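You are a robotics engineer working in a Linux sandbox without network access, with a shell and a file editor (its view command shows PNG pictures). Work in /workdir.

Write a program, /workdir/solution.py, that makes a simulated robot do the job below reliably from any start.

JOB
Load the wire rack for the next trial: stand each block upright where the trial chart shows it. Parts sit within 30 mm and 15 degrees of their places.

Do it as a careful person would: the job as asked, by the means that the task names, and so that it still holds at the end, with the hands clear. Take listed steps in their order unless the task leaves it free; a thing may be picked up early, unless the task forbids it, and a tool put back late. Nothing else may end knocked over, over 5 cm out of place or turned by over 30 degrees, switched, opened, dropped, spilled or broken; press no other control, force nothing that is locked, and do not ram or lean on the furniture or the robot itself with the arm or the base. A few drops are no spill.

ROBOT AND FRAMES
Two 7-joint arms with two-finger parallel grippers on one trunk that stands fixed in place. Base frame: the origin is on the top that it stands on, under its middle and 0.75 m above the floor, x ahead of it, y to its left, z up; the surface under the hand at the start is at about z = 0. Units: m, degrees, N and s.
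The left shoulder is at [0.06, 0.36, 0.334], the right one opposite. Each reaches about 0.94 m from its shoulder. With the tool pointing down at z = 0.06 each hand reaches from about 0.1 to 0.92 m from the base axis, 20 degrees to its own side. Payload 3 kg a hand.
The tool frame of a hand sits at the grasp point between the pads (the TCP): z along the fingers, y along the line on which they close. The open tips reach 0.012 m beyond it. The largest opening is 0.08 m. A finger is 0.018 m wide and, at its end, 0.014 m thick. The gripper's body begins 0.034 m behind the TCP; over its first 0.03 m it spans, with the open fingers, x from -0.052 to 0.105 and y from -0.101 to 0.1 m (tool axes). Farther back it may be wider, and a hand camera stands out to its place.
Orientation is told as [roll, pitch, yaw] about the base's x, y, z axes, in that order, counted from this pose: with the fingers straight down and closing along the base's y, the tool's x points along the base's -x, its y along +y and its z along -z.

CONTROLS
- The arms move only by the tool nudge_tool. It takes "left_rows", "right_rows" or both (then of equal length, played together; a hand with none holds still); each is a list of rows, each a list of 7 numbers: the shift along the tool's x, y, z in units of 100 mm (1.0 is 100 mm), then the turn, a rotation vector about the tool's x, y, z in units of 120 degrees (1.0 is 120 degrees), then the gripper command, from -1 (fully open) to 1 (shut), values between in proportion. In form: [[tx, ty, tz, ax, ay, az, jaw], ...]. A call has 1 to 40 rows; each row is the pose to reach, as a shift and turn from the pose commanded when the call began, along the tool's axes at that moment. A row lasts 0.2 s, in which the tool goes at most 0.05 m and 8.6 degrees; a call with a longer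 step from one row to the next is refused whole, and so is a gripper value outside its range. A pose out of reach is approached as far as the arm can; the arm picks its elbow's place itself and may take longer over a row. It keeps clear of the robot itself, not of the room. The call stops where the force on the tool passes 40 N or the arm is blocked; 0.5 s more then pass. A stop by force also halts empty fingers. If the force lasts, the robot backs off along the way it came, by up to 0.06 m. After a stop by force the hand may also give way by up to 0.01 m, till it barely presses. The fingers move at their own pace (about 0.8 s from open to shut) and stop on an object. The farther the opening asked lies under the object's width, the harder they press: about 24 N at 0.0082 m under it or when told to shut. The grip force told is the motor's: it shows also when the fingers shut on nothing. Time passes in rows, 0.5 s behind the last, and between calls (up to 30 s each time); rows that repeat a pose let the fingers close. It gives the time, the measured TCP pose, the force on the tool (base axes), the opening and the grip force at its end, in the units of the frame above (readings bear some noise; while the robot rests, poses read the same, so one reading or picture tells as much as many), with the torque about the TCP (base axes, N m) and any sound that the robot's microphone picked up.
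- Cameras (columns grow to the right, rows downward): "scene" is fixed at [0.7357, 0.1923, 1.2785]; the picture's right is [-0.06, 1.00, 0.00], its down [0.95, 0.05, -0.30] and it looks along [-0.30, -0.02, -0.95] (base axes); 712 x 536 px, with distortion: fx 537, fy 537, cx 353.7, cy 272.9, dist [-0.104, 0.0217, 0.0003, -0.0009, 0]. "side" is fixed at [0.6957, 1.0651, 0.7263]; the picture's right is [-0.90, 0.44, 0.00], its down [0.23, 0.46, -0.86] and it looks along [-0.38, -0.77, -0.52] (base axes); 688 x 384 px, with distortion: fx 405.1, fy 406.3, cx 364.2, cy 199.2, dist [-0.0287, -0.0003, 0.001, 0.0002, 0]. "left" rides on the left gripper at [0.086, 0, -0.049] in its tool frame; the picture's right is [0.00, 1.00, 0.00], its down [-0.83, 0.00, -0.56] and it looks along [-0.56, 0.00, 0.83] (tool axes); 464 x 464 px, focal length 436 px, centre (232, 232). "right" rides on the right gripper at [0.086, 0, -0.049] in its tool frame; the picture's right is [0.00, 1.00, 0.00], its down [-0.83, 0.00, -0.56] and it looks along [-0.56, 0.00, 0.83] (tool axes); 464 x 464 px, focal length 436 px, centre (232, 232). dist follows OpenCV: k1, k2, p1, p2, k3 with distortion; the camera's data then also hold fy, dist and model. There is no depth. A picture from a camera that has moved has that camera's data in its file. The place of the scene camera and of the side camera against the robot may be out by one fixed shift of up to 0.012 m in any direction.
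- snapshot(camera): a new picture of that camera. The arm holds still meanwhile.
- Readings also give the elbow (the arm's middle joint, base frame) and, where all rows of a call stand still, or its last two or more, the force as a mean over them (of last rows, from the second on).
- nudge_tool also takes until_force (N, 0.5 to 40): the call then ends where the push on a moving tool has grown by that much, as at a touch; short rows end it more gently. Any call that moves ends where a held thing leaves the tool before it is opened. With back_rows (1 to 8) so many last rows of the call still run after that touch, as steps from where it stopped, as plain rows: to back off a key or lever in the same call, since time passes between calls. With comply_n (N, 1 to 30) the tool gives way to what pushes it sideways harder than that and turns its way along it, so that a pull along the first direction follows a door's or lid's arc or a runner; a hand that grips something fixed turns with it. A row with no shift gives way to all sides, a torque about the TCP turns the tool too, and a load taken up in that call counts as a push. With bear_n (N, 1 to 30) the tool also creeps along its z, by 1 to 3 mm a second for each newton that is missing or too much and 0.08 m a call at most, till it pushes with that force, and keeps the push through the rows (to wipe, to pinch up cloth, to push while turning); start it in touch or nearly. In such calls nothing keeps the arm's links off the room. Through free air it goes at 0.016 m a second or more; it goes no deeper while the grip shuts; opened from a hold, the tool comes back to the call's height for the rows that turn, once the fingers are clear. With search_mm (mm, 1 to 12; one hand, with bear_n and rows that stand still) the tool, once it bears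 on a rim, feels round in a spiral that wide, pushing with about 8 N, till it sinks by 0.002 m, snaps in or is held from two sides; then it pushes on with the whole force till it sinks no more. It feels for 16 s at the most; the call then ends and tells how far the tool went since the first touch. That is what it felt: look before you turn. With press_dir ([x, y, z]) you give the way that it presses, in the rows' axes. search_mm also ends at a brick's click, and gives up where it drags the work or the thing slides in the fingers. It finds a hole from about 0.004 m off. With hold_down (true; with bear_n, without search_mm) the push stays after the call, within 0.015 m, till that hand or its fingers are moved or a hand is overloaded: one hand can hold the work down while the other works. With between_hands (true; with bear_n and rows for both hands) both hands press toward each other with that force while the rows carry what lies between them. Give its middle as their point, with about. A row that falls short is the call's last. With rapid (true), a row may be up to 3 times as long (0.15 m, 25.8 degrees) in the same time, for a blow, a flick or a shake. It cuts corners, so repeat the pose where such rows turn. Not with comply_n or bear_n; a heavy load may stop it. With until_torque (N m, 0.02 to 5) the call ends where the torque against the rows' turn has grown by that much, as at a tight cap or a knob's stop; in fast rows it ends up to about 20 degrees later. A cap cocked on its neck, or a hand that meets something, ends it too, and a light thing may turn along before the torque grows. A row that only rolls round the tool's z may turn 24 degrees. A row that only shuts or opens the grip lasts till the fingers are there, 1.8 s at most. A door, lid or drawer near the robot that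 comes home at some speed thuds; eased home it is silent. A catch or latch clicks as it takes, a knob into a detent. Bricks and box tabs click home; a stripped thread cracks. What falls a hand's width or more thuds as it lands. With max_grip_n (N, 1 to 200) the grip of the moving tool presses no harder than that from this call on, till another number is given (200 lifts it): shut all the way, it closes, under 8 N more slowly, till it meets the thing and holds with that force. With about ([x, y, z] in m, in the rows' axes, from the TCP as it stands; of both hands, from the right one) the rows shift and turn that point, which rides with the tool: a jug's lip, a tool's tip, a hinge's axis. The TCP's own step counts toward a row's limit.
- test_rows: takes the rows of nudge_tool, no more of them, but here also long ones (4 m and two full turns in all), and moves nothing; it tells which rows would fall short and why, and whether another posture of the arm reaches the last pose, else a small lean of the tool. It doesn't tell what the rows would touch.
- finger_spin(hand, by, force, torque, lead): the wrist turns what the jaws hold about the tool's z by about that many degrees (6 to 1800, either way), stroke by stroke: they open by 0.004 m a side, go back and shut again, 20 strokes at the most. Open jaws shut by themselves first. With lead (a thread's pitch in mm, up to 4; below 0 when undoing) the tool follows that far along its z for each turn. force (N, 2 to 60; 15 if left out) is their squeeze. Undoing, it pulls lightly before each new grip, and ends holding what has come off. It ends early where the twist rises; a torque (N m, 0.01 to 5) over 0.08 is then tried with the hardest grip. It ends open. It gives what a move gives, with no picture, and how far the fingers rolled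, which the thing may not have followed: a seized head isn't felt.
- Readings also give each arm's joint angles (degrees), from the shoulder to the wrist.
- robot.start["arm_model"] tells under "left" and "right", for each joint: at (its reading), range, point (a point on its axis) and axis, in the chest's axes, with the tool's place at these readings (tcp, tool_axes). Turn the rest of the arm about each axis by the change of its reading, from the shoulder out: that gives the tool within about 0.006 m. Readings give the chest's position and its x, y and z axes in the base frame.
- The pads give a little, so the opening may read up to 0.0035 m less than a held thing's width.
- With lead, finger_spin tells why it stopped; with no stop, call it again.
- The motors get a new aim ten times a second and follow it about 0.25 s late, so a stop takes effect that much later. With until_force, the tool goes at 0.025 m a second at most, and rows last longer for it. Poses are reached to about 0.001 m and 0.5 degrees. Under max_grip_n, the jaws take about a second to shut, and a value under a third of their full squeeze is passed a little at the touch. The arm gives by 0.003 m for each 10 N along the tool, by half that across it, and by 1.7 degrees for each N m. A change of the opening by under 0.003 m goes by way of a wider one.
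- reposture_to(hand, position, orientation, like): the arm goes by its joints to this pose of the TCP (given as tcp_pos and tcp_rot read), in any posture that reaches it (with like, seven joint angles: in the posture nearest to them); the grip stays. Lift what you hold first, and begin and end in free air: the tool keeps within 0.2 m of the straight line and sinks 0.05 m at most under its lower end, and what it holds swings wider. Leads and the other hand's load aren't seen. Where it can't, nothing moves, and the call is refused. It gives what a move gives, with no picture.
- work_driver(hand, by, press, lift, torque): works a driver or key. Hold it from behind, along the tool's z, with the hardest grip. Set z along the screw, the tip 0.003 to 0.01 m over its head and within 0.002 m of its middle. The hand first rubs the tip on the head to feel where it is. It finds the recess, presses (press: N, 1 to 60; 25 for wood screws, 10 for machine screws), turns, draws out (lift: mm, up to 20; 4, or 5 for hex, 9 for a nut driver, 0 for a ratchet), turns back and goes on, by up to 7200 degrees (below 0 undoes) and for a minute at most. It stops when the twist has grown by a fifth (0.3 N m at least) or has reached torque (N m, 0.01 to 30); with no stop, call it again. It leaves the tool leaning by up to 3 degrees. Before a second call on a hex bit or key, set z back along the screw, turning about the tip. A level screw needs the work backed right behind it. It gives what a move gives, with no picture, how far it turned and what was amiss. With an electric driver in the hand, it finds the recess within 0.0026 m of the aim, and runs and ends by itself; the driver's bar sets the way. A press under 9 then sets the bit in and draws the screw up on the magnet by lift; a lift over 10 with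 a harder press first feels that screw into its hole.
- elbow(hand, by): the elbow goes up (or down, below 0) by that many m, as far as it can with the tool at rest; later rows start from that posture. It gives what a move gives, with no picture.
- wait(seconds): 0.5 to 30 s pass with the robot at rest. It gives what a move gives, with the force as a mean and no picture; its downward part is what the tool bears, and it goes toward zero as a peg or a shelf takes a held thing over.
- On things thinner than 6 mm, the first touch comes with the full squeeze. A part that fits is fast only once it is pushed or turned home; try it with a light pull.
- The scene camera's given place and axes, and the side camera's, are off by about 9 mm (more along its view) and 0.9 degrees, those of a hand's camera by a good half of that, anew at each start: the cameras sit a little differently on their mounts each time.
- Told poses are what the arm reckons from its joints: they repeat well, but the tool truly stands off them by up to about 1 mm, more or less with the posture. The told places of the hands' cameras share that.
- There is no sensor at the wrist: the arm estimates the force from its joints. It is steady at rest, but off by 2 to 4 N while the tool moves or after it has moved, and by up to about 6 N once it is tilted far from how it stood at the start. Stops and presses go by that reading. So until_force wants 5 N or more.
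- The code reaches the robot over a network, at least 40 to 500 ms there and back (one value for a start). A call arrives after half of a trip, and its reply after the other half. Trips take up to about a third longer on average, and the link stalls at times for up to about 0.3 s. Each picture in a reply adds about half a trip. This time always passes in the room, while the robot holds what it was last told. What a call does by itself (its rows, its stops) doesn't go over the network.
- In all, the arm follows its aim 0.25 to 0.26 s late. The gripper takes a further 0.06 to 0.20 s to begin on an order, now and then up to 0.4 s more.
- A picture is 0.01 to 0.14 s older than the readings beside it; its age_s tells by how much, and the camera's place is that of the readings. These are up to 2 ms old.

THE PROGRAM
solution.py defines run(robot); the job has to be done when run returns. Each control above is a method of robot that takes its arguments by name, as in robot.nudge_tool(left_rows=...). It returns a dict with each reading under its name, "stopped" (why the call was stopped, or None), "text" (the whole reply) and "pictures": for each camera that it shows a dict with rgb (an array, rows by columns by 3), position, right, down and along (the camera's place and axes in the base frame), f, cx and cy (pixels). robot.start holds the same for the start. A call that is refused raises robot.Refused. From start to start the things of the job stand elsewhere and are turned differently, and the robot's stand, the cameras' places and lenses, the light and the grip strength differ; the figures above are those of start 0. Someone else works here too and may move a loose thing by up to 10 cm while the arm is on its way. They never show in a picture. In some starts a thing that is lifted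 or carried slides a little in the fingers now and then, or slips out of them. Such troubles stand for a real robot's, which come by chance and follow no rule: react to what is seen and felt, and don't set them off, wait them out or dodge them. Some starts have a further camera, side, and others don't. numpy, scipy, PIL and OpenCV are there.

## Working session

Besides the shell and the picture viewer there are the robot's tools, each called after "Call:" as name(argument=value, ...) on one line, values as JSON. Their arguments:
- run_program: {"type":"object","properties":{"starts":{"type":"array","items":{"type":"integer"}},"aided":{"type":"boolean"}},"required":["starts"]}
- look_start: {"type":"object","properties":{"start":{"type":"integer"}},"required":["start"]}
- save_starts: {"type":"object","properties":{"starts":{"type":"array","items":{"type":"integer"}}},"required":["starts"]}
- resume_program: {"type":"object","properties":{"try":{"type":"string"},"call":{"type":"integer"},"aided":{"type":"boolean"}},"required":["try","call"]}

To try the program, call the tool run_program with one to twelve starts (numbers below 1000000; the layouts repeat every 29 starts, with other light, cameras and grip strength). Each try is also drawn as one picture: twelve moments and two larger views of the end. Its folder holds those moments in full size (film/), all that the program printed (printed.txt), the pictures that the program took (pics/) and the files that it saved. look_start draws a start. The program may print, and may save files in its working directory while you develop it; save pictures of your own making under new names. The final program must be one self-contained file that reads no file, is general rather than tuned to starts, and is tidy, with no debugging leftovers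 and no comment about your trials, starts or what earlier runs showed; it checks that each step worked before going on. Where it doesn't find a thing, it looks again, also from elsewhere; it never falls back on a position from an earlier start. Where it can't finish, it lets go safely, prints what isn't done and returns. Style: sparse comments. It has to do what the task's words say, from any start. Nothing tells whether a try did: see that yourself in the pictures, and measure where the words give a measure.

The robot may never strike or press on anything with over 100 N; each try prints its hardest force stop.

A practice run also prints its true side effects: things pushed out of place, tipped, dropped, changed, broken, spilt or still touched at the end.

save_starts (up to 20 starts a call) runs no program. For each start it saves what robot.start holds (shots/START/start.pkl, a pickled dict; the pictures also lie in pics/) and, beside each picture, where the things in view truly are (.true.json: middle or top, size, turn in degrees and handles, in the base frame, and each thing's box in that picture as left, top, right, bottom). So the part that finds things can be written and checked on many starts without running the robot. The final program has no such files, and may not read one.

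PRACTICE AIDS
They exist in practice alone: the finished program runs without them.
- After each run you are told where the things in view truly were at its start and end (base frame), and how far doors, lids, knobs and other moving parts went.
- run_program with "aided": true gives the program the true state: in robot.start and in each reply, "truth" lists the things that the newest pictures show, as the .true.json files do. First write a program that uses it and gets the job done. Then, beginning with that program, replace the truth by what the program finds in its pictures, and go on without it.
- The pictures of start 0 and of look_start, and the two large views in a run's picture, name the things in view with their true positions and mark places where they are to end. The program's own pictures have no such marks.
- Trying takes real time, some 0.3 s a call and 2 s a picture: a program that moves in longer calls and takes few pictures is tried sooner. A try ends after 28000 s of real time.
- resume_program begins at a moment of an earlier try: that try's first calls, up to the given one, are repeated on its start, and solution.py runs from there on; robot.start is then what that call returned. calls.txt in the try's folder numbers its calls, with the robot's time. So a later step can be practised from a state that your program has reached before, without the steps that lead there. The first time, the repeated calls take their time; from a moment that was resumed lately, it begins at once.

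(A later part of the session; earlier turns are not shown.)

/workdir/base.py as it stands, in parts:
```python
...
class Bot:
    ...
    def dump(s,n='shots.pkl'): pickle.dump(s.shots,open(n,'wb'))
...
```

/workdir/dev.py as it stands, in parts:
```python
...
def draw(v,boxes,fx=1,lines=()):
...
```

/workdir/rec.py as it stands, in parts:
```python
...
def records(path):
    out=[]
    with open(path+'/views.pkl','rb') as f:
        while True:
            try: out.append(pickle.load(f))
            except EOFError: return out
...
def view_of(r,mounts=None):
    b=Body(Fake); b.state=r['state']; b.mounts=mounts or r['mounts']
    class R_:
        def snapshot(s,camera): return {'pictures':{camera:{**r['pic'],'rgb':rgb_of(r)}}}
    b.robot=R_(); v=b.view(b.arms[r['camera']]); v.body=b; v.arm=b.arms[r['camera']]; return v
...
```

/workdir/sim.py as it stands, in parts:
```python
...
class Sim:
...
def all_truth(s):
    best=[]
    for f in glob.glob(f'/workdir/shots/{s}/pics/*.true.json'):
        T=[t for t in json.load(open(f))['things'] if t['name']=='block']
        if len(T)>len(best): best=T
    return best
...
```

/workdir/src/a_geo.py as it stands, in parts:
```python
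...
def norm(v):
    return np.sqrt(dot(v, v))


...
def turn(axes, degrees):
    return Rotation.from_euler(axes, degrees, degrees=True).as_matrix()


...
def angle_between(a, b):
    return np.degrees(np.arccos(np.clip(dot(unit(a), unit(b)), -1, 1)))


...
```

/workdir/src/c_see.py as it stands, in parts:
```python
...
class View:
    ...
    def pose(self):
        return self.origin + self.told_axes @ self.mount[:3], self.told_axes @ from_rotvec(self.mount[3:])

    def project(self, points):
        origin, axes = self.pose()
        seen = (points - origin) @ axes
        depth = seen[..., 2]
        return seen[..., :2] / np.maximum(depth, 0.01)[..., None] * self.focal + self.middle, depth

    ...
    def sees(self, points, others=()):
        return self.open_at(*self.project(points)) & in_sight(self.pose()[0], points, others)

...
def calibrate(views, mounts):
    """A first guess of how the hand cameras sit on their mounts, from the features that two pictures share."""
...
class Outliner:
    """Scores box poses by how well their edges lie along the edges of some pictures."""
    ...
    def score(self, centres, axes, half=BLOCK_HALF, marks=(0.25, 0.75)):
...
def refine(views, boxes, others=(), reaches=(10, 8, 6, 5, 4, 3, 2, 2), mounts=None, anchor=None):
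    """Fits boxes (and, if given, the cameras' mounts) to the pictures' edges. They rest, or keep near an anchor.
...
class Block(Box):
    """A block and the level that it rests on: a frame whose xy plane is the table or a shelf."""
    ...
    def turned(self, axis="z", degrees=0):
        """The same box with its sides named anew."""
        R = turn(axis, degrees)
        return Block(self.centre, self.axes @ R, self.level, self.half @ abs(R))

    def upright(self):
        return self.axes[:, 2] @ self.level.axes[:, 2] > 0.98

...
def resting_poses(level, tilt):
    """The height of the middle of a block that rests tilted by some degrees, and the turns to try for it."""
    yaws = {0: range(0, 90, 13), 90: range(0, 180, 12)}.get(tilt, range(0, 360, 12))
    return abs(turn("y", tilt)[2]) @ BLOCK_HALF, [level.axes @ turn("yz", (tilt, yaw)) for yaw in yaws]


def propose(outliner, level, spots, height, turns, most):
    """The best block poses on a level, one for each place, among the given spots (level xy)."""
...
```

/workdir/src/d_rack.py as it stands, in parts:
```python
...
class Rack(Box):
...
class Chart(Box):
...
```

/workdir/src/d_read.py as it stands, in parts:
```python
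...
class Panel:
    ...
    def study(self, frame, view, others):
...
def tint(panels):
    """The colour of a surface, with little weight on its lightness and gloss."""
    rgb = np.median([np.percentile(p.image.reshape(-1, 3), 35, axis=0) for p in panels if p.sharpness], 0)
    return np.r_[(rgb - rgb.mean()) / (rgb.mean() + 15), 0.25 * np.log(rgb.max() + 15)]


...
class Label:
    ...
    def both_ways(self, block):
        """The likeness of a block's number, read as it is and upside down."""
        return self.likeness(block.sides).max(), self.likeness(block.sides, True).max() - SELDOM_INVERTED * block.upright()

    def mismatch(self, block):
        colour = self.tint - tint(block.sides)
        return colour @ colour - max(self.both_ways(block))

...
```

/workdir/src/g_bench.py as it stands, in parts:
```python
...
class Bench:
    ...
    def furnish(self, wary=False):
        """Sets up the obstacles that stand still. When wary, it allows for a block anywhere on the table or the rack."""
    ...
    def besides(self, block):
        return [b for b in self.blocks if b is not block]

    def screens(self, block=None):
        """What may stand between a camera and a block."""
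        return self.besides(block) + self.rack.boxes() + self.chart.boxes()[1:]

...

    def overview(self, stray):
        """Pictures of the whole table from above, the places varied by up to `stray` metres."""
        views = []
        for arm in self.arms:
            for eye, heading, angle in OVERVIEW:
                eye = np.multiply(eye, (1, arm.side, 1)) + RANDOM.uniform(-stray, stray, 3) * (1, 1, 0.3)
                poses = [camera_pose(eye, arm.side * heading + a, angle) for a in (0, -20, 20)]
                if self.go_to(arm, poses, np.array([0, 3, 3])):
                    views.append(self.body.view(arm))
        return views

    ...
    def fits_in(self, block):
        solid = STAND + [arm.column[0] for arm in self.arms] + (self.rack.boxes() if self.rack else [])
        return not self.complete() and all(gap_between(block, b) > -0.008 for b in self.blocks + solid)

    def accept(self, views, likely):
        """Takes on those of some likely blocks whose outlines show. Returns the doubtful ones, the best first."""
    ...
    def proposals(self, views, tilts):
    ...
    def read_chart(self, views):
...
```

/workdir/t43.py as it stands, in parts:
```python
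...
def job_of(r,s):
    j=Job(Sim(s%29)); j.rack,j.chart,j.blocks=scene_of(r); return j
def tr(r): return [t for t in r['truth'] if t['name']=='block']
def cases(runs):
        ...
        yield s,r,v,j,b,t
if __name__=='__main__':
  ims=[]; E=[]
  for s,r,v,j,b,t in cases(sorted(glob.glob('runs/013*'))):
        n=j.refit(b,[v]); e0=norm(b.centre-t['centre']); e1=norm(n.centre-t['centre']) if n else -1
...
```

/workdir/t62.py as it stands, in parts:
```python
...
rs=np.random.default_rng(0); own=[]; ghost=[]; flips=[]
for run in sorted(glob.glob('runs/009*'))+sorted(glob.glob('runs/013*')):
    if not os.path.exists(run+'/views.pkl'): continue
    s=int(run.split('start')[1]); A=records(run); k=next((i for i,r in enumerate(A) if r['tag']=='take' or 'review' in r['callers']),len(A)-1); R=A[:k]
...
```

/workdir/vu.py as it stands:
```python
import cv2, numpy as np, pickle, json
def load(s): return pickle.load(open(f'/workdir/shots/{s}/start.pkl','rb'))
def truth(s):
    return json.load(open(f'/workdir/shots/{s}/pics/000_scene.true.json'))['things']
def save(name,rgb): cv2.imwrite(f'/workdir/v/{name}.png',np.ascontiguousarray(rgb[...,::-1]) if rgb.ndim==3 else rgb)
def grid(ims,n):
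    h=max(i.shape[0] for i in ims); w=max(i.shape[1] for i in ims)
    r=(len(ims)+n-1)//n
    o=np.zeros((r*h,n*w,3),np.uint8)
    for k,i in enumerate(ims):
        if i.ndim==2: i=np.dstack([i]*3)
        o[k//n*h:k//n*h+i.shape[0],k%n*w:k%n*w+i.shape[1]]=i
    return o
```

View /workdir/v/a.png

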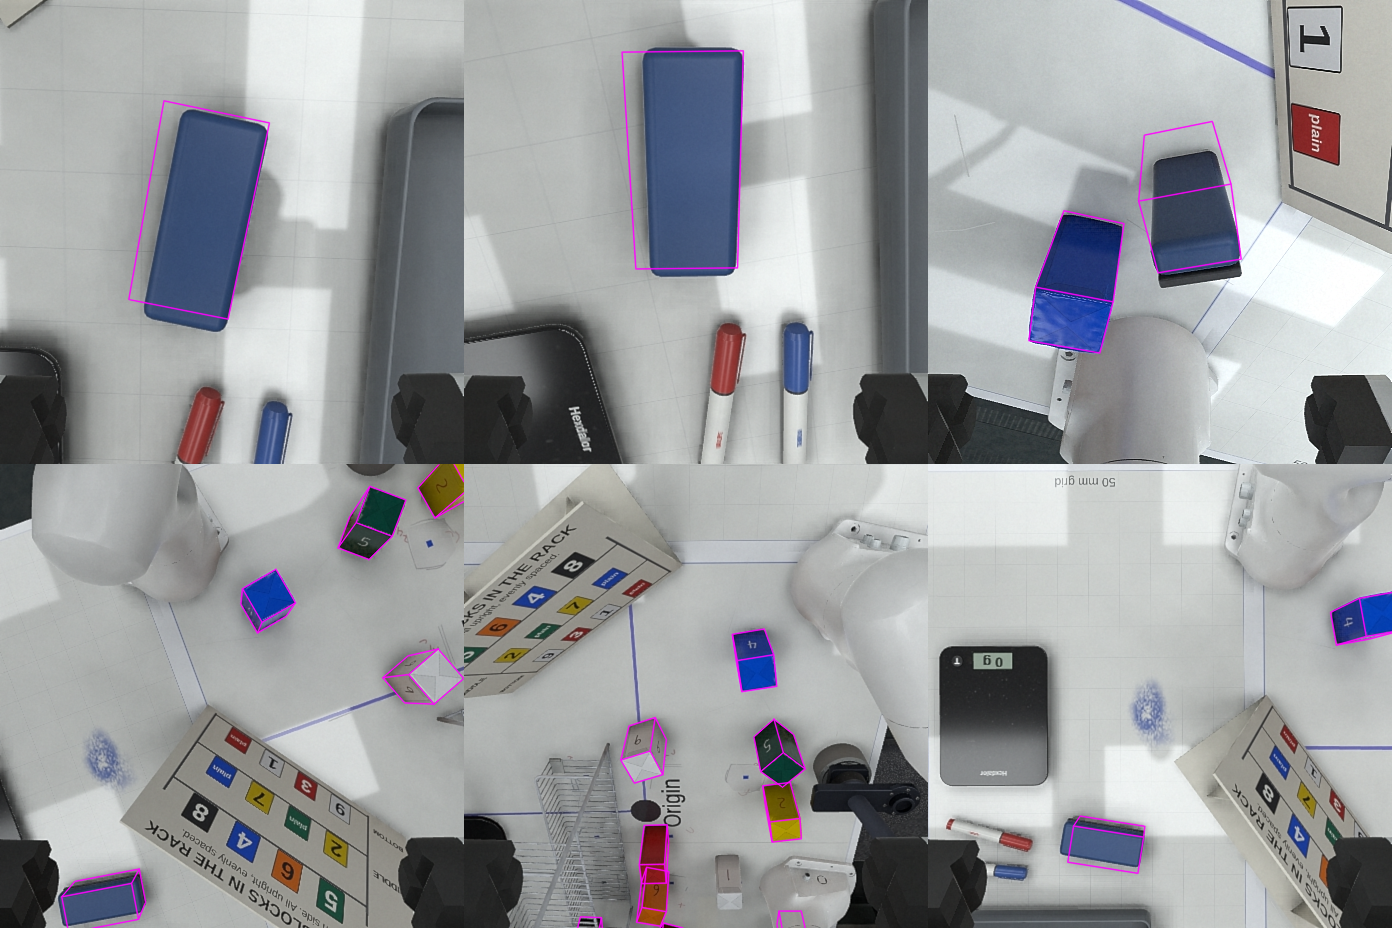

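```bash
cd /workdir; cat t24.py; cat > t65.py <<'EOF'
from t43 import *
for s in (44,62,64,65,66,67,68,70):
    A=records(f'runs/014_start{s}'); out=[]; first=None
    for r in A:
        if r['hand'] not in('shut','carried'): continue
        h=r['camera']; p=np.array(r['state'][h+'_tcp_pos']); R=turn('xyz',r['state'][h+'_tcp_rot'])@TOOL_DOWN
        T=tr(r)
        if not T: continue
        t=min(T,key=lambda t:norm(t['centre']-p)); c=(t['centre']-p)@R*1000
        if r['hand']=='shut': first=(r['n'],c,r['state'][h+'_finger_gap'])
        elif first and norm(c-first[1])>2.5: out.append(f"{r['n']}:{(c-first[1]).round(0)} tilt {t.get('tilt')} gap {first[2]}>{r['state'][h+'_finger_gap']}")
    print(s,*out,sep='\n   ')
print(t)
EOF
python t65.py; grep -B3 'in its way' runs/014_start{64,44,65}/log.txt | cut -c1-190; sed -n '/^344 t/,/^353 t/p' runs/014_start68/log.txt | cut -c1-250; sed -n '349,353p' runs/014_start68/calls.txt | cut -c1-300
```

```text
from rec import *
for run in sys.argv[1:]:
    R=records(run); print('==',run); base=None
    for i,r in enumerate(R):
        if not r['hand']: continue
        v=Body(Fake); v.state=r['state']; p,Rt=v.pose(v.arms[r['camera']])
        held=[t for t in r['truth'] if t['name']=='block' and norm(np.array(t['centre'])-p)<0.07]
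        if r['hand']=='shut': base=held and (np.array(held[0]['centre'])-p)@Rt; w=r['state'][r['camera']+'_finger_gap']
        elif len(base) and held:
            d=((np.array(held[0]['centre'])-p)@Rt-base)*1000
            if norm(d)>2: print(r['n'],r['hand'],'slide',d.round(1),held[0]['tilt'],w,r['state'][r['camera']+'_finger_gap'])
44
   289:[21. -1. 17.] tilt 38 gap 0.0505>0.0498
   907:[-748.  231. -362.] tilt 0 gap 0.0512>0.0512
   927:[ -93. -415.  250.] tilt 4 gap 0.051>0.051
62
   209:[-469.  386.   27.] tilt 0 gap 0.0513>0.0512
   530:[-166.  165.  -75.] tilt 4 gap 0.0513>0.0513
64
   175:[26. -1. 11.] tilt 25 gap 0.0556>0.0549
   180:[25. -1. 13.] tilt 0 gap 0.0556>0.0549
   186:[25. -0. 12.] tilt 21 gap 0.0556>0.0547
   191:[26.  0. 10.] tilt 88 gap 0.0556>0.0547
65
   867:[-1.  0. 21.] tilt 4 gap 0.0546>0.0542
   872:[ 1.  0. 27.] tilt 1 gap 0.0546>0.0542
   878:[-0. -0. 27.] tilt 1 gap 0.0546>0.0542
   883:[-0.  0. 27.] tilt 0 gap 0.0546>0.0542
   890:[-0.  1. 27.] tilt 0 gap 0.0546>0.0542
66
67
68
   221:[ 499. -307.  197.] tilt 0 gap 0.0515>0.0515
   265:[-18.  41.   5.] tilt 0 gap 0.0513>0.0513
   1787:[-8.  0. -2.] tilt 15 gap 0.0547>0.0547
70
   147:[-3.  0.  0.] tilt 4 gap 0.0547>0.0547
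   314:[-3. -1.  0.] tilt 44 gap 0.0586>0.0586
{'name': 'block', 'centre': [0.355, 0.214, 0.224], 'size': [0.056, 0.053, 0.099], 'yaw': -90.0, 'tilt': 9, 'foot_top_z': [0.171, 0.277]}
runs/014_start64/log.txt-162 t402 == 4l lean 57 price 0 from [ 0.227 -0.434  0.05 ] cpu 91
runs/014_start64/log.txt-177 nudge_tool ['lower', 'move', 'command'] {'until_force': 10} stopped in row 6 (left hand): the force on the tool changed by as much as was asked; the commanded po
runs/014_start64/log.txt-177 t442   down 26.8 0.0549
runs/014_start64/log.txt:178 t446   !! The block for place 1 of the middle shelf: something is in its way
--
runs/014_start44/log.txt-271 t744 == 11r lean 53 price 0 from [ 0.433 -0.152  0.051] cpu 160
runs/014_start44/log.txt-291 nudge_tool ['lower', 'move', 'command'] {'until_force': 10} stopped in row 10 (right hand): the force on the tool changed by as much as was asked; the commanded 
runs/014_start44/log.txt-291 t792   down 21.0 0.0498
runs/014_start44/log.txt:292 t796   !! The block for place 4 of the bottom shelf: something is in its way
--
runs/014_start65/log.txt-855 t2191 == 2r lean 0 price 0 from [ 0.332 -0.556  0.051] cpu 1682
runs/014_start65/log.txt-869 nudge_tool ['lower', 'move', 'command'] {'until_force': 10} stopped in row 10 (right hand): the force on the tool changed by as much as was asked; the commanded 
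runs/014_start65/log.txt-869 t2234   down 21.4 0.0542
runs/014_start65/log.txt:870 t2237   !! The block for place 3 of the top shelf: something is in its way
344 t773 == 4l lean 57 price 0 from [ 0.144 -0.113  0.049] cpu 151
351 nudge_tool ['take', 'move', 'command'] {'until_force': 10} stopped in row 8 (left hand): the force on the tool changed by as much as was asked; the commanded pose now li
352 t797   !! The block for place 1 of the middle shelf: stopped in row 8 (left hand): the force on the tool changed by as much as was asked; the commanded pose now lies on the row's line, as far along as the tool got
353 t798 review [array([ 0.1435, -0.113 ,  0.05  ])]
349 789.3 s nudge_tool
350 789.4 s snapshot
351 793.3 s nudge_tool
352 796.9 s nudge_tool
353 798.1 s nudge_tool
```

```bash
cd /workdir; cat > t66.py <<'EOF'
from t43 import *
A=records('runs/014_start68'); ims=[]
for n in (350,436,472):
    r=min(A,key=lambda r:abs(r['n']-n)); v=view_of(r); j=job_of(r,68); ims.append(draw(v,j.blocks+STAND[:1])); print(r['n'],r['tag'],v.body.pose(v.arm)[0],r['state'][r['camera']+'_tcp_rot'],r['state'][r['camera']+'_joint angles'])
V=[view_of(r) for r in A if 353<r['n']<372 and r['tag']=='views_round']
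ims+=[draw(v,j.blocks+STAND[:1]+[b for a in j.arms for b in a.column[:2]]) for v in V]
save('a',grid(ims,3))
# gap cue
for s in (44,62,64,65,66,67,68,70):
    A=records(f'runs/014_start{s}'); out=[]
    for r in A:
        if r['hand']=='shut': g=r['state'][r['camera']+'_finger_gap']
        elif r['hand']=='carried': out.append(round((r['state'][r['camera']+'_finger_gap']-g)*1e4))
    print(s,out)
EOF
python t66.py; grep -h 'force on the tool' runs/014_start68/log.txt | grep nudge | cut -c1-90
```

```text
350 check [ 0.1648 -0.1277  0.1589] [0.2, -43.0, 149.1] [86.8, 26.8, -20.0, 110.3, 32.1, 84.5, -160.0]
436 check [ 0.1473 -0.1202  0.1552] [0.3, -44.3, 143.5] [16.5, 45.1, 60.3, 112.2, -9.0, 78.5, -131.4]
472 check [ 0.1678 -0.1262  0.1522] [0.2, -48.7, 146.7] [-1.8, -22.2, 43.8, 170.5, 65.4, 72.1, -158.4]
44 [-3, 0, 0, 0, 0, 0, -7, 0, 0, 0, 0, 0, 0, 0, 0, 0, 0, 0, 0, 0, 0, 0]
62 [-1, -1, 0, 0, 0, 0, 0, 0, 0, 0, 0, 0, 0, 0, 0, 0, 0, 0]
64 [0, 0, 0, 0, -7, -7, -9, -9, 0, 0, 0, 0, 0, 0, 0, 0, 0, 0, 0, 0]
65 [0, 0, 0, 0, 0, 0, -4, -4, -4, -4, -4, 0, 0, 0, 0, -4, 0, 0, 0]
66 [0, 0, 0, 0, 0, 0, 0, 0, 0, 0, 0, 0, 0, 0, 0]
67 [0, 0, 0, 0, 0, -2, 0, 0, 0, 0, 0, 0, 0, 0, 0, 0]
68 [-4, 0, 0, 0, 0, 0, 0, 0, 0, 0, 0, 0, 0, 0, 0, 0, 0, 0, 0, 0, 0, 0, 0, 0, -2, 0, 0, 0, 0, 0, 0, 0, 0, 0, 0, 0, 0, 0, 0, 0, 0]
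70 [-4, 0, 0, 0, 0, 0, 0, 0, 0, 0, 0, 0, 0, 0, 0]
267 nudge_tool ['lower', 'move', 'command'] {'until_force': 10} stopped in row 10 (right h
351 nudge_tool ['take', 'move', 'command'] {'until_force': 10} stopped in row 8 (left hand
437 nudge_tool ['take', 'move', 'command'] {'until_force': 10} stopped in row 8 (left hand
473 nudge_tool ['take', 'move', 'command'] {'until_force': 10} stopped in row 8 (right han
511 nudge_tool ['take', 'move', 'command'] {'until_force': 10} stopped in row 8 (left hand
546 nudge_tool ['take', 'move', 'command'] {'until_force': 10} stopped in row 8 (left hand
587 nudge_tool ['take', 'move', 'command'] {'until_force': 10} stopped in row 8 (right han
623 nudge_tool ['take', 'move', 'command'] {'until_force': 10} stopped in row 8 (right han
658 nudge_tool ['take', 'move', 'command'] {'until_force': 10} stopped in row 8 (left hand
693 nudge_tool ['take', 'move', 'command'] {'until_force': 10} stopped in row 8 (left hand
730 nudge_tool ['take', 'move', 'command'] {'until_force': 10} stopped in row 8 (right han
780 nudge_tool ['take', 'move', 'command'] {'until_force': 10} stopped in row 8 (right han
817 nudge_tool ['take', 'move', 'command'] {'until_force': 10} stopped in row 8 (left hand
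855 nudge_tool ['take', 'move', 'command'] {'until_force': 10} stopped in row 8 (right han
893 nudge_tool ['take', 'move', 'command'] {'until_force': 10} stopped in row 8 (right han
931 nudge_tool ['take', 'move', 'command'] {'until_force': 10} stopped in row 8 (left hand
964 nudge_tool ['take', 'move', 'command'] {'until_force': 10} stopped in row 10 (left han
997 nudge_tool ['take', 'move', 'command'] {'until_force': 10} stopped in row 10 (left han
1033 nudge_tool ['take', 'move', 'command'] {'until_force': 10} stopped in row 8 (right ha
1607 nudge_tool ['lower', 'move', 'command'] {'until_force': 10} stopped in row 1 (left ha
1653 nudge_tool ['lower', 'move', 'command'] {'until_force': 10} stopped in row 1 (left ha
1701 nudge_tool ['lower', 'move', 'command'] {'until_force': 10} stopped in row 1 (left ha
```

View /workdir/v/a.png

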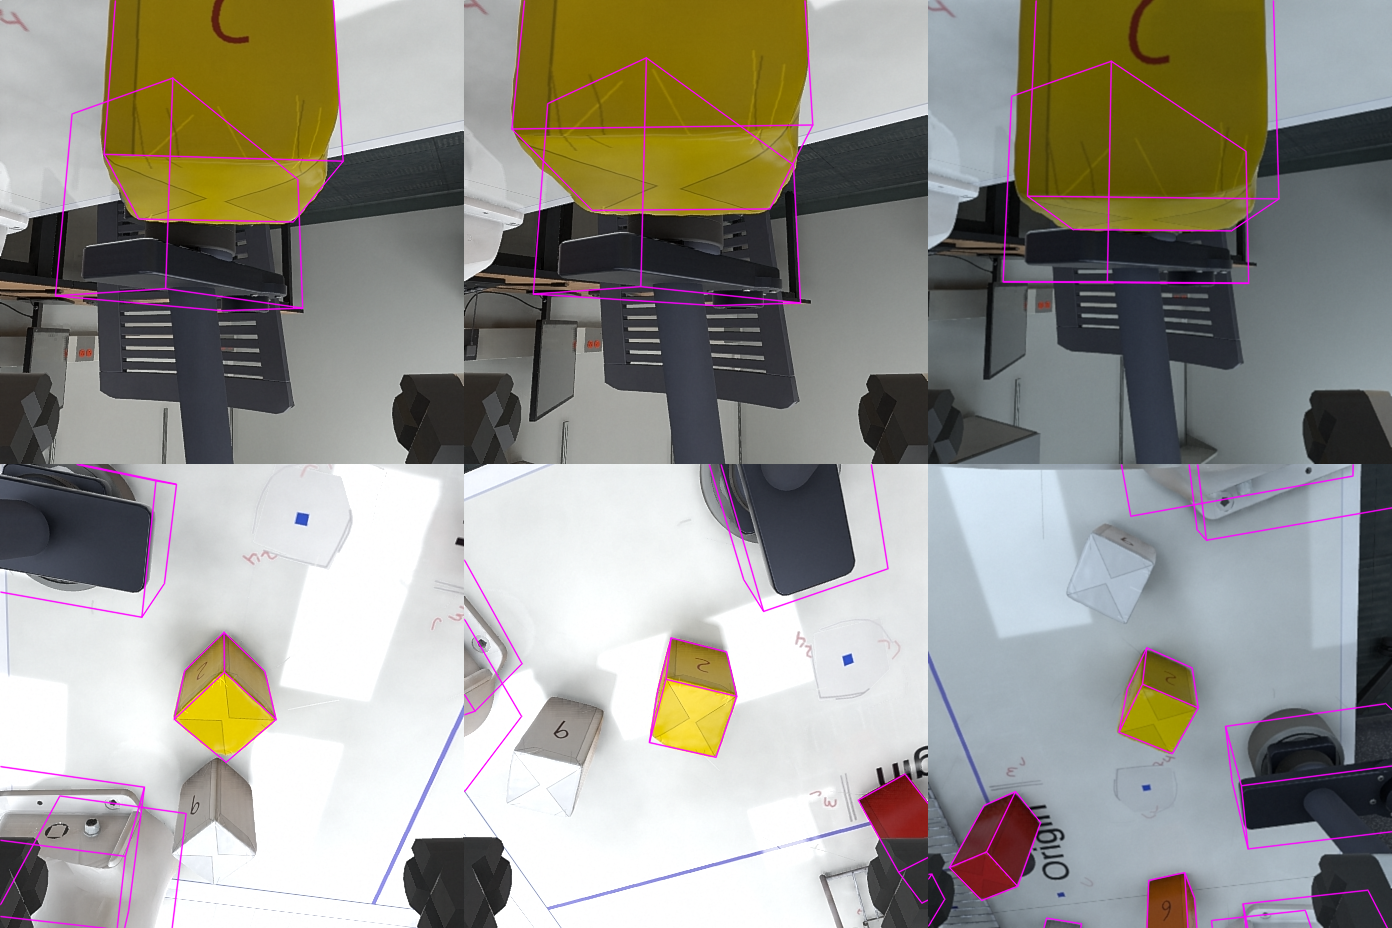

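```bash
cd /workdir; cat > t67.py <<'EOF'
from t43 import *
def survey_runs(): return [r for r in sorted(glob.glob('runs/009*'))+sorted(glob.glob('runs/013*'))+sorted(glob.glob('runs/014*')) if os.path.exists(r+'/views.pkl')]
def overview_of(A):
    R=[]
    for r in A:
        if r['tag']!='overview': break
        R.append(r)
    return R
def truth12(R):
    T={}
    for r in R:
        for t in tr(r): T[tuple(t['size'])+tuple(np.round(t['centre'],2))]=t
    full=[tr(r) for r in R if len(tr(r))==12]
    return full[0] if full else all_truth_list(R)
def all_truth_list(R):
    return None
if __name__=='__main__':
  D=[]
  for run in survey_runs()[int(sys.argv[1])::2]:
    s=int(run.split('start')[1]); A=records(run); R=overview_of(A); from sim import all_truth
    T=all_truth(s%29); C=np.array([t['centre'] for t in T])
    for r in R:
        for t in tr(r): C[norm(C-t['centre']).argmin()]=t['centre']
    m={h:np.zeros(6) for h in SIDES}; V=[view_of(r,m) for r in R]; calibrate(V,m); j=Job(Sim(s%29))
    P=propose(Outliner(V,2),TABLE,TABLE_SPOTS,*resting_poses(TABLE,0),20); j.accept(V,P); refine(V,j.blocks,reaches=(5,4,3,2,2),mounts=m)
    first={int(norm(C-b.centre).argmin()) for b in j.blocks if norm(C-b.centre).min()<0.01}
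    r=A[len(R)+1]; j.rack,j.chart=Rack(*r['rack']),Chart(*r['chart']); j.furnish()
    P=list(j.proposals(V,(0,90))); out=[]
    for b in P:
        f,sh=refine(V,[b],j.blocks); d=norm(C-b.centre)
        if j.fits_in(b): out.append((round(float(f[0]*sh[0]/(sh[0]+0.15)),2),int(d.argmin()) if d.min()<0.01 else 'x' if d.min()>0.04 else 'n','' if b.upright() else 'L',b.centre.round(2).tolist()))
    print(run[5:],len(j.blocks),'missing',sorted(set(range(12))-first),' '.join(f"{o[1]}{o[2]}:{o[0]}"+(str(o[3]).replace(' ','') if o[1]=='x' and o[0]>0.5 else '') for o in sorted(out,key=lambda o:-o[0])[:7]),flush=True)
    D.append((run,s,len(R),m,C,[t['yaw'] for t in T],r['rack'],r['chart']))
  pickle.dump(D,open(f't67_{sys.argv[1]}.pkl','wb'))
EOF
export OMP_NUM_THREADS=1; (python t67.py 0 > o1.txt 2>&1 &) ; python t67.py 1 > o2.txt 2>&1; sleep 20; cat o1.txt o2.txt
```

```text
009_start30 11 missing [7] 7:0.79 nL:0.5 xL:0.48 xL:0.46 n:0.43 n:0.41 x:0.4
009_start33 10 missing [7, 10] 7:0.83 xL:0.49 xL:0.47 nL:0.44 n:0.43 xL:0.41 x:0.41
009_start37 11 missing [7] 7:0.84 nL:0.58 x:0.55[0.5,-0.05,0.47] xL:0.42 x:0.41 x:0.41 xL:0.4
009_start43 11 missing [7] 7:0.82 xL:0.53[0.28,-0.57,0.03] xL:0.5 xL:0.46 x:0.46 xL:0.45 xL:0.43
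013_start44 11 missing [7] 7:0.91 xL:0.63[0.53,-0.64,0.03] xL:0.5 nL:0.49 x:0.39 xL:0.39 x:0.38
013_start61 11 missing [7] 7:0.84 xL:0.44 n:0.44 n:0.44 nL:0.43 x:0.38 xL:0.37
014_start62 10 missing [7, 10] 7:0.88 xL:0.57[0.53,-0.64,0.03] xL:0.52[0.54,0.06,0.44] nL:0.49 x:0.45 x:0.42 x:0.41
014_start65 11 missing [7] 7:0.87 nL:0.53 x:0.4 x:0.39 x:0.37 xL:0.36 xL:0.35
014_start67 11 missing [7] 7:0.87 nL:0.53 n:0.44 xL:0.4 xL:0.4 x:0.37 x:0.36
009_start31 11 missing [7] 7:0.88 nL:0.54 n:0.44 nL:0.44 xL:0.41 xL:0.41 x:0.4
009_start36 11 missing [7] 7:0.88 nL:0.53 xL:0.46 n:0.43 n:0.41 x:0.4 xL:0.38
009_start39 11 missing [7] 7:0.89 nL:0.48 xL:0.45 x:0.43 x:0.42 n:0.41 xL:0.41
013_start13 11 missing [7] 7:0.87 nL:0.54 nL:0.54 xL:0.43 xL:0.38 x:0.37 x:0.37
013_start59 11 missing [7] 7:0.88 nL:0.53 xL:0.48 n:0.46 x:0.41 x:0.41 x:0.41
014_start44 11 missing [7] 7:0.9 xL:0.62[0.53,-0.64,0.03] x:0.52[0.52,0.33,0.47] nL:0.51 xL:0.44 xL:0.42 x:0.41
014_start64 11 missing [7] 7:0.89 nL:0.55 x:0.43 xL:0.42 n:0.42 n:0.42 xL:0.41
014_start66 11 missing [7] 7:0.88 nL:0.51 xL:0.5 x:0.45 n:0.45 x:0.42 nL:0.41
014_start68 10 missing [7, 8] 7:0.88 x:0.56[0.53,0.12,0.47] xL:0.55[0.55,0.16,0.44] xL:0.54[0.53,-0.64,0.03] nL:0.49 x:0.45 x:0.41
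```

```bash
cd /workdir; cat > t68.py <<'EOF'
from t67 import *
D=pickle.load(open('t67_0.pkl','rb'))+pickle.load(open('t67_1.pkl','rb'))
def load_case(d):
    run,s,n,m,C,Y,rp,cp=d; A=records(run); V=[view_of(r,m) for r in A[:n]]; j=Job(Sim(s%29)); j.rack,j.chart=Rack(*rp),Chart(*cp)
    j.blocks=[Block(c-0.001*UP,turn('z',y),TABLE if c[2]<0.1 else j.rack.shelves[1]) for c,y in zip(C,Y)]
    return j,V,A
if __name__=='__main__':
  ims=[]
  for d in D:
    j,V,A=load_case(d); o=Outliner(V,2); out=[]
    for k in (8,10):
        b=j.blocks[k]; sc=o.score(b.centre[None],b.axes)[0]; t=b.turned(); f,sh=refine(V,[t],j.besides(b))
        out.append(f"{k}: {b.centre[:2].round(2)} score {sc:.2f} found {f[0]:.2f} shown {sh[0]:.1f}")
        if (d[1],k) in ((33,10),(62,10),(68,8)):
            n=0
            for v in V:
                if v.sees(b.centre[None])[0] and n<8:
                    p=v.project(b.centre)[0]; ims.append(cv2.resize(cv2.getRectSubPix(v.rgb.astype(np.uint8),(110,110),tuple(map(float,p))),(170,170))); n+=1
            ims+=[np.zeros((170,170,3),np.uint8)]*(8-n)
    others=[o.score(b.centre[None],b.axes)[0] for k,b in enumerate(j.blocks) if k not in(7,8,10)]
    P=propose(o,TABLE,TABLE_SPOTS,*resting_poses(TABLE,0),20)
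    print(d[0][5:],*out,f'| others min {min(others):.2f}; 20th {o.score(P[-1].centre[None],P[-1].axes)[0]:.2f}')
  save('a',grid(ims,8))
EOF
export OMP_NUM_THREADS=1; python t68.py
```

```text
009_start30 8: [ 0.14 -0.04] score 0.47 found 0.72 shown 5.8 10: [0.29 0.1 ] score 0.46 found 0.77 shown 7.3 | others min 0.47; 20th 0.25
009_start33 8: [ 0.37 -0.08] score 0.49 found 0.73 shown 8.0 10: [0.21 0.29] score 0.43 found 0.63 shown 6.7 | others min 0.49; 20th 0.27
009_start37 8: [ 0.33 -0.19] score 0.55 found 0.79 shown 6.8 10: [0.14 0.05] score 0.49 found 0.72 shown 5.7 | others min 0.57; 20th 0.25
009_start43 8: [ 0.22 -0.11] score 0.48 found 0.69 shown 5.5 10: [0.36 0.61] score 0.46 found 0.84 shown 3.8 | others min 0.56; 20th 0.25
013_start44 8: [ 0.18 -0.09] score 0.51 found 0.75 shown 5.9 10: [0.38 0.28] score 0.50 found 0.77 shown 7.4 | others min 0.57; 20th 0.26
013_start61 8: [ 0.26 -0.28] score 0.47 found 0.82 shown 7.3 10: [0.36 0.21] score 0.48 found 0.70 shown 7.5 | others min 0.55; 20th 0.28
014_start62 8: [ 0.37 -0.08] score 0.51 found 0.75 shown 7.9 10: [0.21 0.29] score 0.40 found 0.62 shown 6.5 | others min 0.50; 20th 0.24
014_start65 8: [ 0.22 -0.41] score 0.51 found 0.74 shown 5.8 10: [0.29 0.22] score 0.46 found 0.81 shown 6.9 | others min 0.50; 20th 0.29
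014_start67 8: [ 0.33 -0.24] score 0.50 found 0.68 shown 7.3 10: [0.19 0.01] score 0.49 found 0.75 shown 6.0 | others min 0.51; 20th 0.28
014_start70 8: [ 0.2  -0.41] score 0.49 found 0.68 shown 5.6 10: [0.35 0.09] score 0.45 found 0.75 shown 7.7 | others min 0.50; 20th 0.25
009_start31 8: [ 0.3  -0.33] score 0.50 found 0.70 shown 7.8 10: [ 0.2  -0.08] score 0.53 found 0.75 shown 5.8 | others min 0.63; 20th 0.27
009_start36 8: [ 0.22 -0.41] score 0.43 found 0.72 shown 5.5 10: [0.29 0.22] score 0.49 found 0.80 shown 6.9 | others min 0.44; 20th 0.26
009_start39 8: [ 0.16 -0.24] score 0.47 found 0.68 shown 5.1 10: [0.36 0.28] score 0.50 found 0.69 shown 8.1 | others min 0.55; 20th 0.26
013_start13 8: [ 0.36 -0.06] score 0.42 found 0.77 shown 8.0 10: [0.34 0.07] score 0.54 found 0.80 shown 7.7 | others min 0.61; 20th 0.25
013_start59 8: [ 0.14 -0.04] score 0.49 found 0.75 shown 5.9 10: [0.29 0.1 ] score 0.47 found 0.76 shown 7.4 | others min 0.53; 20th 0.25
014_start44 8: [ 0.18 -0.09] score 0.51 found 0.76 shown 5.9 10: [0.38 0.28] score 0.50 found 0.76 shown 7.2 | others min 0.58; 20th 0.25
014_start64 8: [ 0.34 -0.28] score 0.49 found 0.68 shown 7.8 10: [0.16 0.07] score 0.49 found 0.72 shown 5.9 | others min 0.57; 20th 0.23
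014_start66 8: [ 0.33 -0.19] score 0.55 found 0.79 shown 6.7 10: [0.14 0.05] score 0.47 found 0.70 shown 5.7 | others min 0.56; 20th 0.26
014_start68 8: [ 0.16 -0.24] score 0.39 found 0.66 shown 5.1 10: [0.36 0.28] score 0.47 found 0.70 shown 8.0 | others min 0.50; 20th 0.27
```

View /workdir/v/a.png

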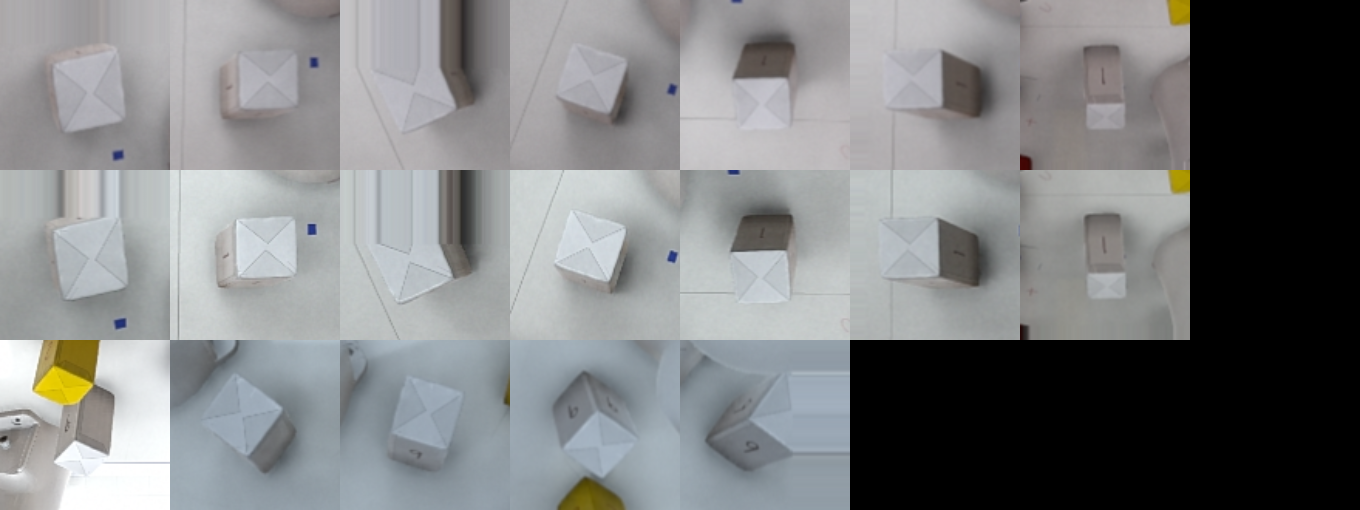

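```bash
cd /workdir; cat > t69.py <<'EOF'
from t67 import *
from sim import all_truth
rows=[]
for run in survey_runs()[7:][int(sys.argv[1])::2]:
    s=int(run.split('start')[1]); A=records(run); j0=job_of(A[20],s); m=A[-1]['mounts']; j0.look_at=lambda *a:[]
    j0.read_chart([view_of(r,m) for r in A[:20] if r['tag']=='read_chart'])
    sizes=[tuple(t['size']) for t in all_truth(s%29)]; cases={}; start=0
    for i,r in enumerate(A):
        if r['tag'] in('check','take','deliver'): start=i+1
        if r['tag']!='inspect': continue
        eye=np.array(r['pic']['position']); al=np.array(r['pic']['along']); B=[(k,b) for k,b in enumerate(r['blocks']) if b[3] is None]
        k,b=min(B,key=lambda b:angle_between(b[1][0]-eye,al)); cases[(start,)+tuple(b[0].round(3))]=(start,i,k)
    for start,i,k in cases.values():
        r=A[i]; j=job_of(r,s); b=j.blocks[k]; R=[q for q in A[start:i+1] if norm(np.array(q['pic']['position'])-b.centre)<0.8][-16:]; V=[view_of(q,r['mounts']) for q in R]
        refine(V,[b],j.screens(b),(4,3,2,2))
        close=[v for v in V if norm(v.origin-b.centre)<0.3]; t=b.turned()
        fa,sa=refine(V,[b.turned()],j.besides(b),(2,)); fc,sc=refine(close,[t],j.screens(b),(5,4,4),anchor=b)
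        known=j.study(b,V)
        if not known.any(): continue
        T=tr(r); d=[norm(t['centre']-b.centre) for t in T]; ok=min(d+[9])<0.012
        like=[max(L.both_ways(b)) for L in j0.labels]; mis=[L.mismatch(b) for L in j0.labels]
        rows.append(dict(s=s,n=r['n'],ok=ok,d=min(d+[9]),c=b.centre,up=b.upright(),fa=fa[0],fc=fc[0],sc=sc[0],tint=tint(b.sides),like=like,mis=mis,tints=[L.tint for L in j0.labels],sharp=np.sort(known)[2],ims=[p.image for p in sorted(b.sides,key=lambda p:-p.sharpness)[:2]]))
pickle.dump(rows,open(f't69_{sys.argv[1]}.pkl','wb'))
EOF
cat > t70.py <<'EOF'
from dev import *
R=pickle.load(open('t69_0.pkl','rb'))+pickle.load(open('t69_1.pkl','rb'))
for r in R:
    k=r['k']=int(np.argmin(r['mis'])); r['hue']=angle_between(r['tint'][:3],r['tints'][k][:3]); r['sat']=norm(r['tint'][:3])/norm(r['tints'][k][:3])
for k in range(12):
    G=[r for r in R if r['ok'] and r['k']==k]; f=lambda key,sg=1:np.sort([sg*key(r) for r in G])[:3].round(2)*sg
    print(k,len(G),'fa',f(lambda r:r['fa']),'fc',f(lambda r:r['fc']),'like',f(lambda r:r['like'][k]),'mis',f(lambda r:r['mis'][k],-1),*(('hue',f(lambda r:r['hue'],-1).round(),'sat',f(lambda r:r['sat'])) if k not in(3,8,10) else ('chroma',f(lambda r:norm(r['tint'][:3]),-1))))
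for r in R:
    if not r['ok']: print(r['s'],r['n'],r['c'].round(2),'U' if r['up'] else 'L',f"d {r['d']:.3f} fa {r['fa']:.2f} fc {r['fc']:.2f} k {r['k']} like {r['like'][r['k']]:.2f} mis {r['mis'][r['k']]:.2f} hue {r['hue']:.0f} chroma {norm(r['tint'][:3]):.2f}")
EOF
export OMP_NUM_THREADS=1; (python t69.py 0 > o1.txt 2>&1 &) ; timeout 560 python t69.py 1 > o2.txt 2>&1; for i in $(seq 60); do [ -f t69_0.pkl ] && break; sleep 4; done; cat o1.txt o2.txt; python t70.py
```

```text
0 12 fa [0.71 0.78 0.8 ] fc [0.72 0.8  0.81] like [0.86 0.86 0.88] mis [-0.71 -0.74 -0.74] hue [65. 60. 41.] sat [0.15 0.15 0.16]
1 15 fa [0.8  0.82 0.84] fc [0.8  0.81 0.83] like [0.83 0.83 0.83] mis [-0.74 -0.79 -0.79] hue [7. 6. 6.] sat [0.65 0.67 0.68]
2 16 fa [0.62 0.66 0.69] fc [0.68 0.74 0.83] like [0.6  0.67 0.76] mis [-0.58 -0.6  -0.62] hue [8. 5. 4.] sat [0.56 0.61 0.64]
3 15 fa [0.73 0.8  0.85] fc [0.76 0.81 0.82] like [0.46 0.85 0.85] mis [-0.36 -0.81 -0.83] chroma [0.21 0.17 0.16]
4 18 fa [0.73 0.77 0.78] fc [0.75 0.9  0.92] like [0.83 0.84 0.84] mis [-0.74 -0.79 -0.8 ] hue [9. 6. 6.] sat [0.62 0.71 0.74]
5 12 fa [0.82 0.84 0.85] fc [0.81 0.84 0.84] like [0.55 0.55 0.55] mis [-0.38 -0.4  -0.41] hue [53. 41. 34.] sat [0.18 0.22 0.22]
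6 17 fa [0.76 0.77 0.78] fc [0.77 0.83 0.83] like [0.92 0.93 0.93] mis [-0.9 -0.9 -0.9] hue [7. 7. 6.] sat [0.8  0.82 0.83]
7 11 fa [0.74 0.77 0.83] fc [0.64 0.69 0.73] like [0.55 0.55 0.55] mis [-0.37 -0.45 -0.47] hue [5. 4. 3.] sat [0.59 0.7  0.72]
8 19 fa [0.59 0.65 0.67] fc [0.6  0.65 0.68] like [0.38 0.81 0.83] mis [-0.22 -0.59 -0.83] chroma [0.46 0.2  0.16]
9 12 fa [0.8  0.82 0.83] fc [0.84 0.85 0.85] like [0.66 0.73 0.73] mis [-0.51 -0.62 -0.65] hue [10.  6.  6.] sat [0.52 0.68 0.73]
10 16 fa [0.67 0.67 0.68] fc [0.66 0.7  0.72] like [0.94 0.94 0.94] mis [-0.92 -0.93 -0.94] chroma [0.14 0.13 0.1 ]
11 15 fa [0.72 0.83 0.83] fc [0.79 0.81 0.86] like [0.55 0.55 0.55] mis [-0.49 -0.5  -0.51] hue [7. 4. 4.] sat [0.74 0.77 0.79]
59 95 [0.18 0.43 0.05] U d 0.079 fa 0.80 fc 0.36 k 10 like 0.42 mis -0.42 hue 24 chroma 0.03
44 643 [ 0.53 -0.64  0.03] L d 0.700 fa 0.52 fc 0.41 k 10 like 0.80 mis -0.66 hue 127 chroma 0.35
44 739 [ 0.64 -0.41  0.03] L d 0.492 fa 0.24 fc 0.23 k 5 like 0.55 mis -0.29 hue 54 chroma 0.00
44 753 [0.49 0.04 0.45] L d 0.122 fa 0.49 fc 0.39 k 5 like 0.55 mis -0.25 hue 90 chroma 0.03
44 794 [ 0.53 -0.64  0.03] L d 0.661 fa 0.61 fc 0.74 k 10 like 0.77 mis -0.61 hue 129 chroma 0.39
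44 960 [ 0.68 -0.61  0.05] U d 0.691 fa 0.44 fc 0.54 k 5 like 0.55 mis -0.36 hue 56 chroma 0.06
44 987 [ 0.55 -0.25  0.05] U d 0.316 fa 0.42 fc 0.47 k 10 like 0.59 mis -0.59 hue 45 chroma 0.06
44 1047 [ 0.47 -0.    0.48] L d 0.169 fa 0.32 fc 0.37 k 8 like 0.45 mis -0.44 hue 42 chroma 0.07
44 1098 [0.51 0.35 0.44] L d 0.098 fa 0.56 fc 0.68 k 10 like 0.67 mis -0.52 hue 129 chroma 0.35
44 1100 [0.49 0.37 0.48] L d 0.124 fa 0.54 fc 0.53 k 5 like 0.55 mis -0.39 hue 58 chroma 0.30
44 1135 [0.48 0.21 0.47] U d 0.072 fa 0.77 fc 0.78 k 1 like 0.50 mis -0.48 hue 3 chroma 0.94
44 1187 [ 0.52 -0.01  0.45] L d 0.067 fa 0.71 fc 0.59 k 10 like 0.62 mis -0.52 hue 39 chroma 0.28
64 68 [0.5  0.16 0.27] U d 0.019 fa 0.78 fc 0.69 k 7 like 0.55 mis -0.54 hue 0 chroma 0.95
68 55 [0.53 0.12 0.47] U d 0.305 fa 0.34 fc 0.26 k 10 like 0.56 mis -0.36 hue 4 chroma 0.12
68 60 [ 0.53 -0.64  0.03] L d 0.522 fa 0.53 fc 0.41 k 10 like 0.85 mis -0.71 hue 8 chroma 0.43
68 377 [0.44 0.51 0.03] L d 0.065 fa 0.52 fc 0.58 k 10 like 0.41 mis -0.40 hue 117 chroma 0.01
68 426 [0.54 0.15 0.06] U d 0.201 fa 0.56 fc 0.62 k 5 like 0.55 mis -0.36 hue 51 chroma 0.14
61 79 [0.5  0.16 0.27] U d 0.021 fa 0.58 fc 0.77 k 7 like 0.55 mis -0.54 hue 1 chroma 0.94
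62 51 [ 0.53 -0.64  0.03] L d 0.517 fa 0.51 fc 0.47 k 10 like 0.81 mis -0.69 hue 11 chroma 0.35
65 139 [ 0.3  -0.13  0.05] U d 0.054 fa 0.50 fc 0.56 k 5 like 0.55 mis -0.41 hue 15 chroma 0.25
65 235 [0.23 0.27 0.05] U d 0.033 fa 0.64 fc 0.69 k 5 like 0.55 mis -0.29 hue 18 chroma 0.02
65 286 [0.48 0.14 0.48] L d 0.485 fa 0.45 fc 0.44 k 5 like 0.55 mis -0.28 hue 36 chroma 0.05
65 420 [ 0.53 -0.19  0.44] L d 0.187 fa 0.46 fc 0.55 k 10 like 0.67 mis -0.64 hue 162 chroma 0.10
65 422 [ 0.66 -0.63  0.03] L d 0.338 fa 0.29 fc 0.27 k 10 like 0.34 mis -0.33 hue 43 chroma 0.05
65 437 [0.43 0.32 0.03] L d 0.070 fa 0.56 fc 0.69 k 3 like 0.52 mis -0.52 hue 1 chroma 0.06
65 476 [0.49 0.17 0.47] L d 0.377 fa 0.49 fc 0.59 k 5 like 0.55 mis -0.32 hue 47 chroma 0.05
65 563 [0.57 0.15 0.46] U d 0.355 fa 0.43 fc 0.31 k 10 like 0.72 mis -0.65 hue 171 chroma 0.08
65 567 [ 0.26 -0.25  0.03] L d 0.060 fa 0.19 fc 0.18 k 5 like 0.55 mis -0.27 hue 29 chroma 0.04
65 614 [ 0.5  -0.16  0.46] L d 0.200 fa 0.38 fc 0.23 k 10 like 0.37 mis -0.35 hue 24 chroma 0.02
65 767 [0.56 0.14 0.46] U d 0.351 fa 0.51 fc 0.39 k 10 like 0.57 mis -0.46 hue 166 chroma 0.14
65 769 [ 0.48 -0.18  0.48] L d 0.220 fa 0.45 fc 0.57 k 5 like 0.55 mis -0.36 hue 49 chroma 0.13
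65 916 [0.48 0.06 0.47] U d 0.055 fa 0.57 fc 0.42 k 1 like 0.89 mis -0.88 hue 1 chroma 0.85
65 918 [ 0.48 -0.12  0.47] U d 0.061 fa 0.53 fc 0.59 k 3 like 0.61 mis -0.57 hue 1 chroma 0.11
65 1007 [0.38 0.74 0.03] L d 0.340 fa 0.40 fc 0.57 k 8 like 0.37 mis -0.36 hue 10 chroma 0.14
65 1298 [ 0.58 -0.42  0.05] U d 0.234 fa 0.36 fc 0.44 k 10 like 0.34 mis -0.34 hue 33 chroma 0.04
65 1394 [0.58 0.55 0.03] L d 0.417 fa 0.15 fc 0.18 k 8 like 0.28 mis -0.17 hue 169 chroma 0.26
65 1396 [0.57 0.48 0.05] U d 0.348 fa 0.21 fc 0.29 k 11 like 0.55 mis -0.16 hue 34 chroma 0.25
65 1446 [ 0.57 -0.49  0.06] L d 0.411 fa 0.42 fc 0.55 k 10 like 0.37 mis -0.37 hue 48 chroma 0.03
```

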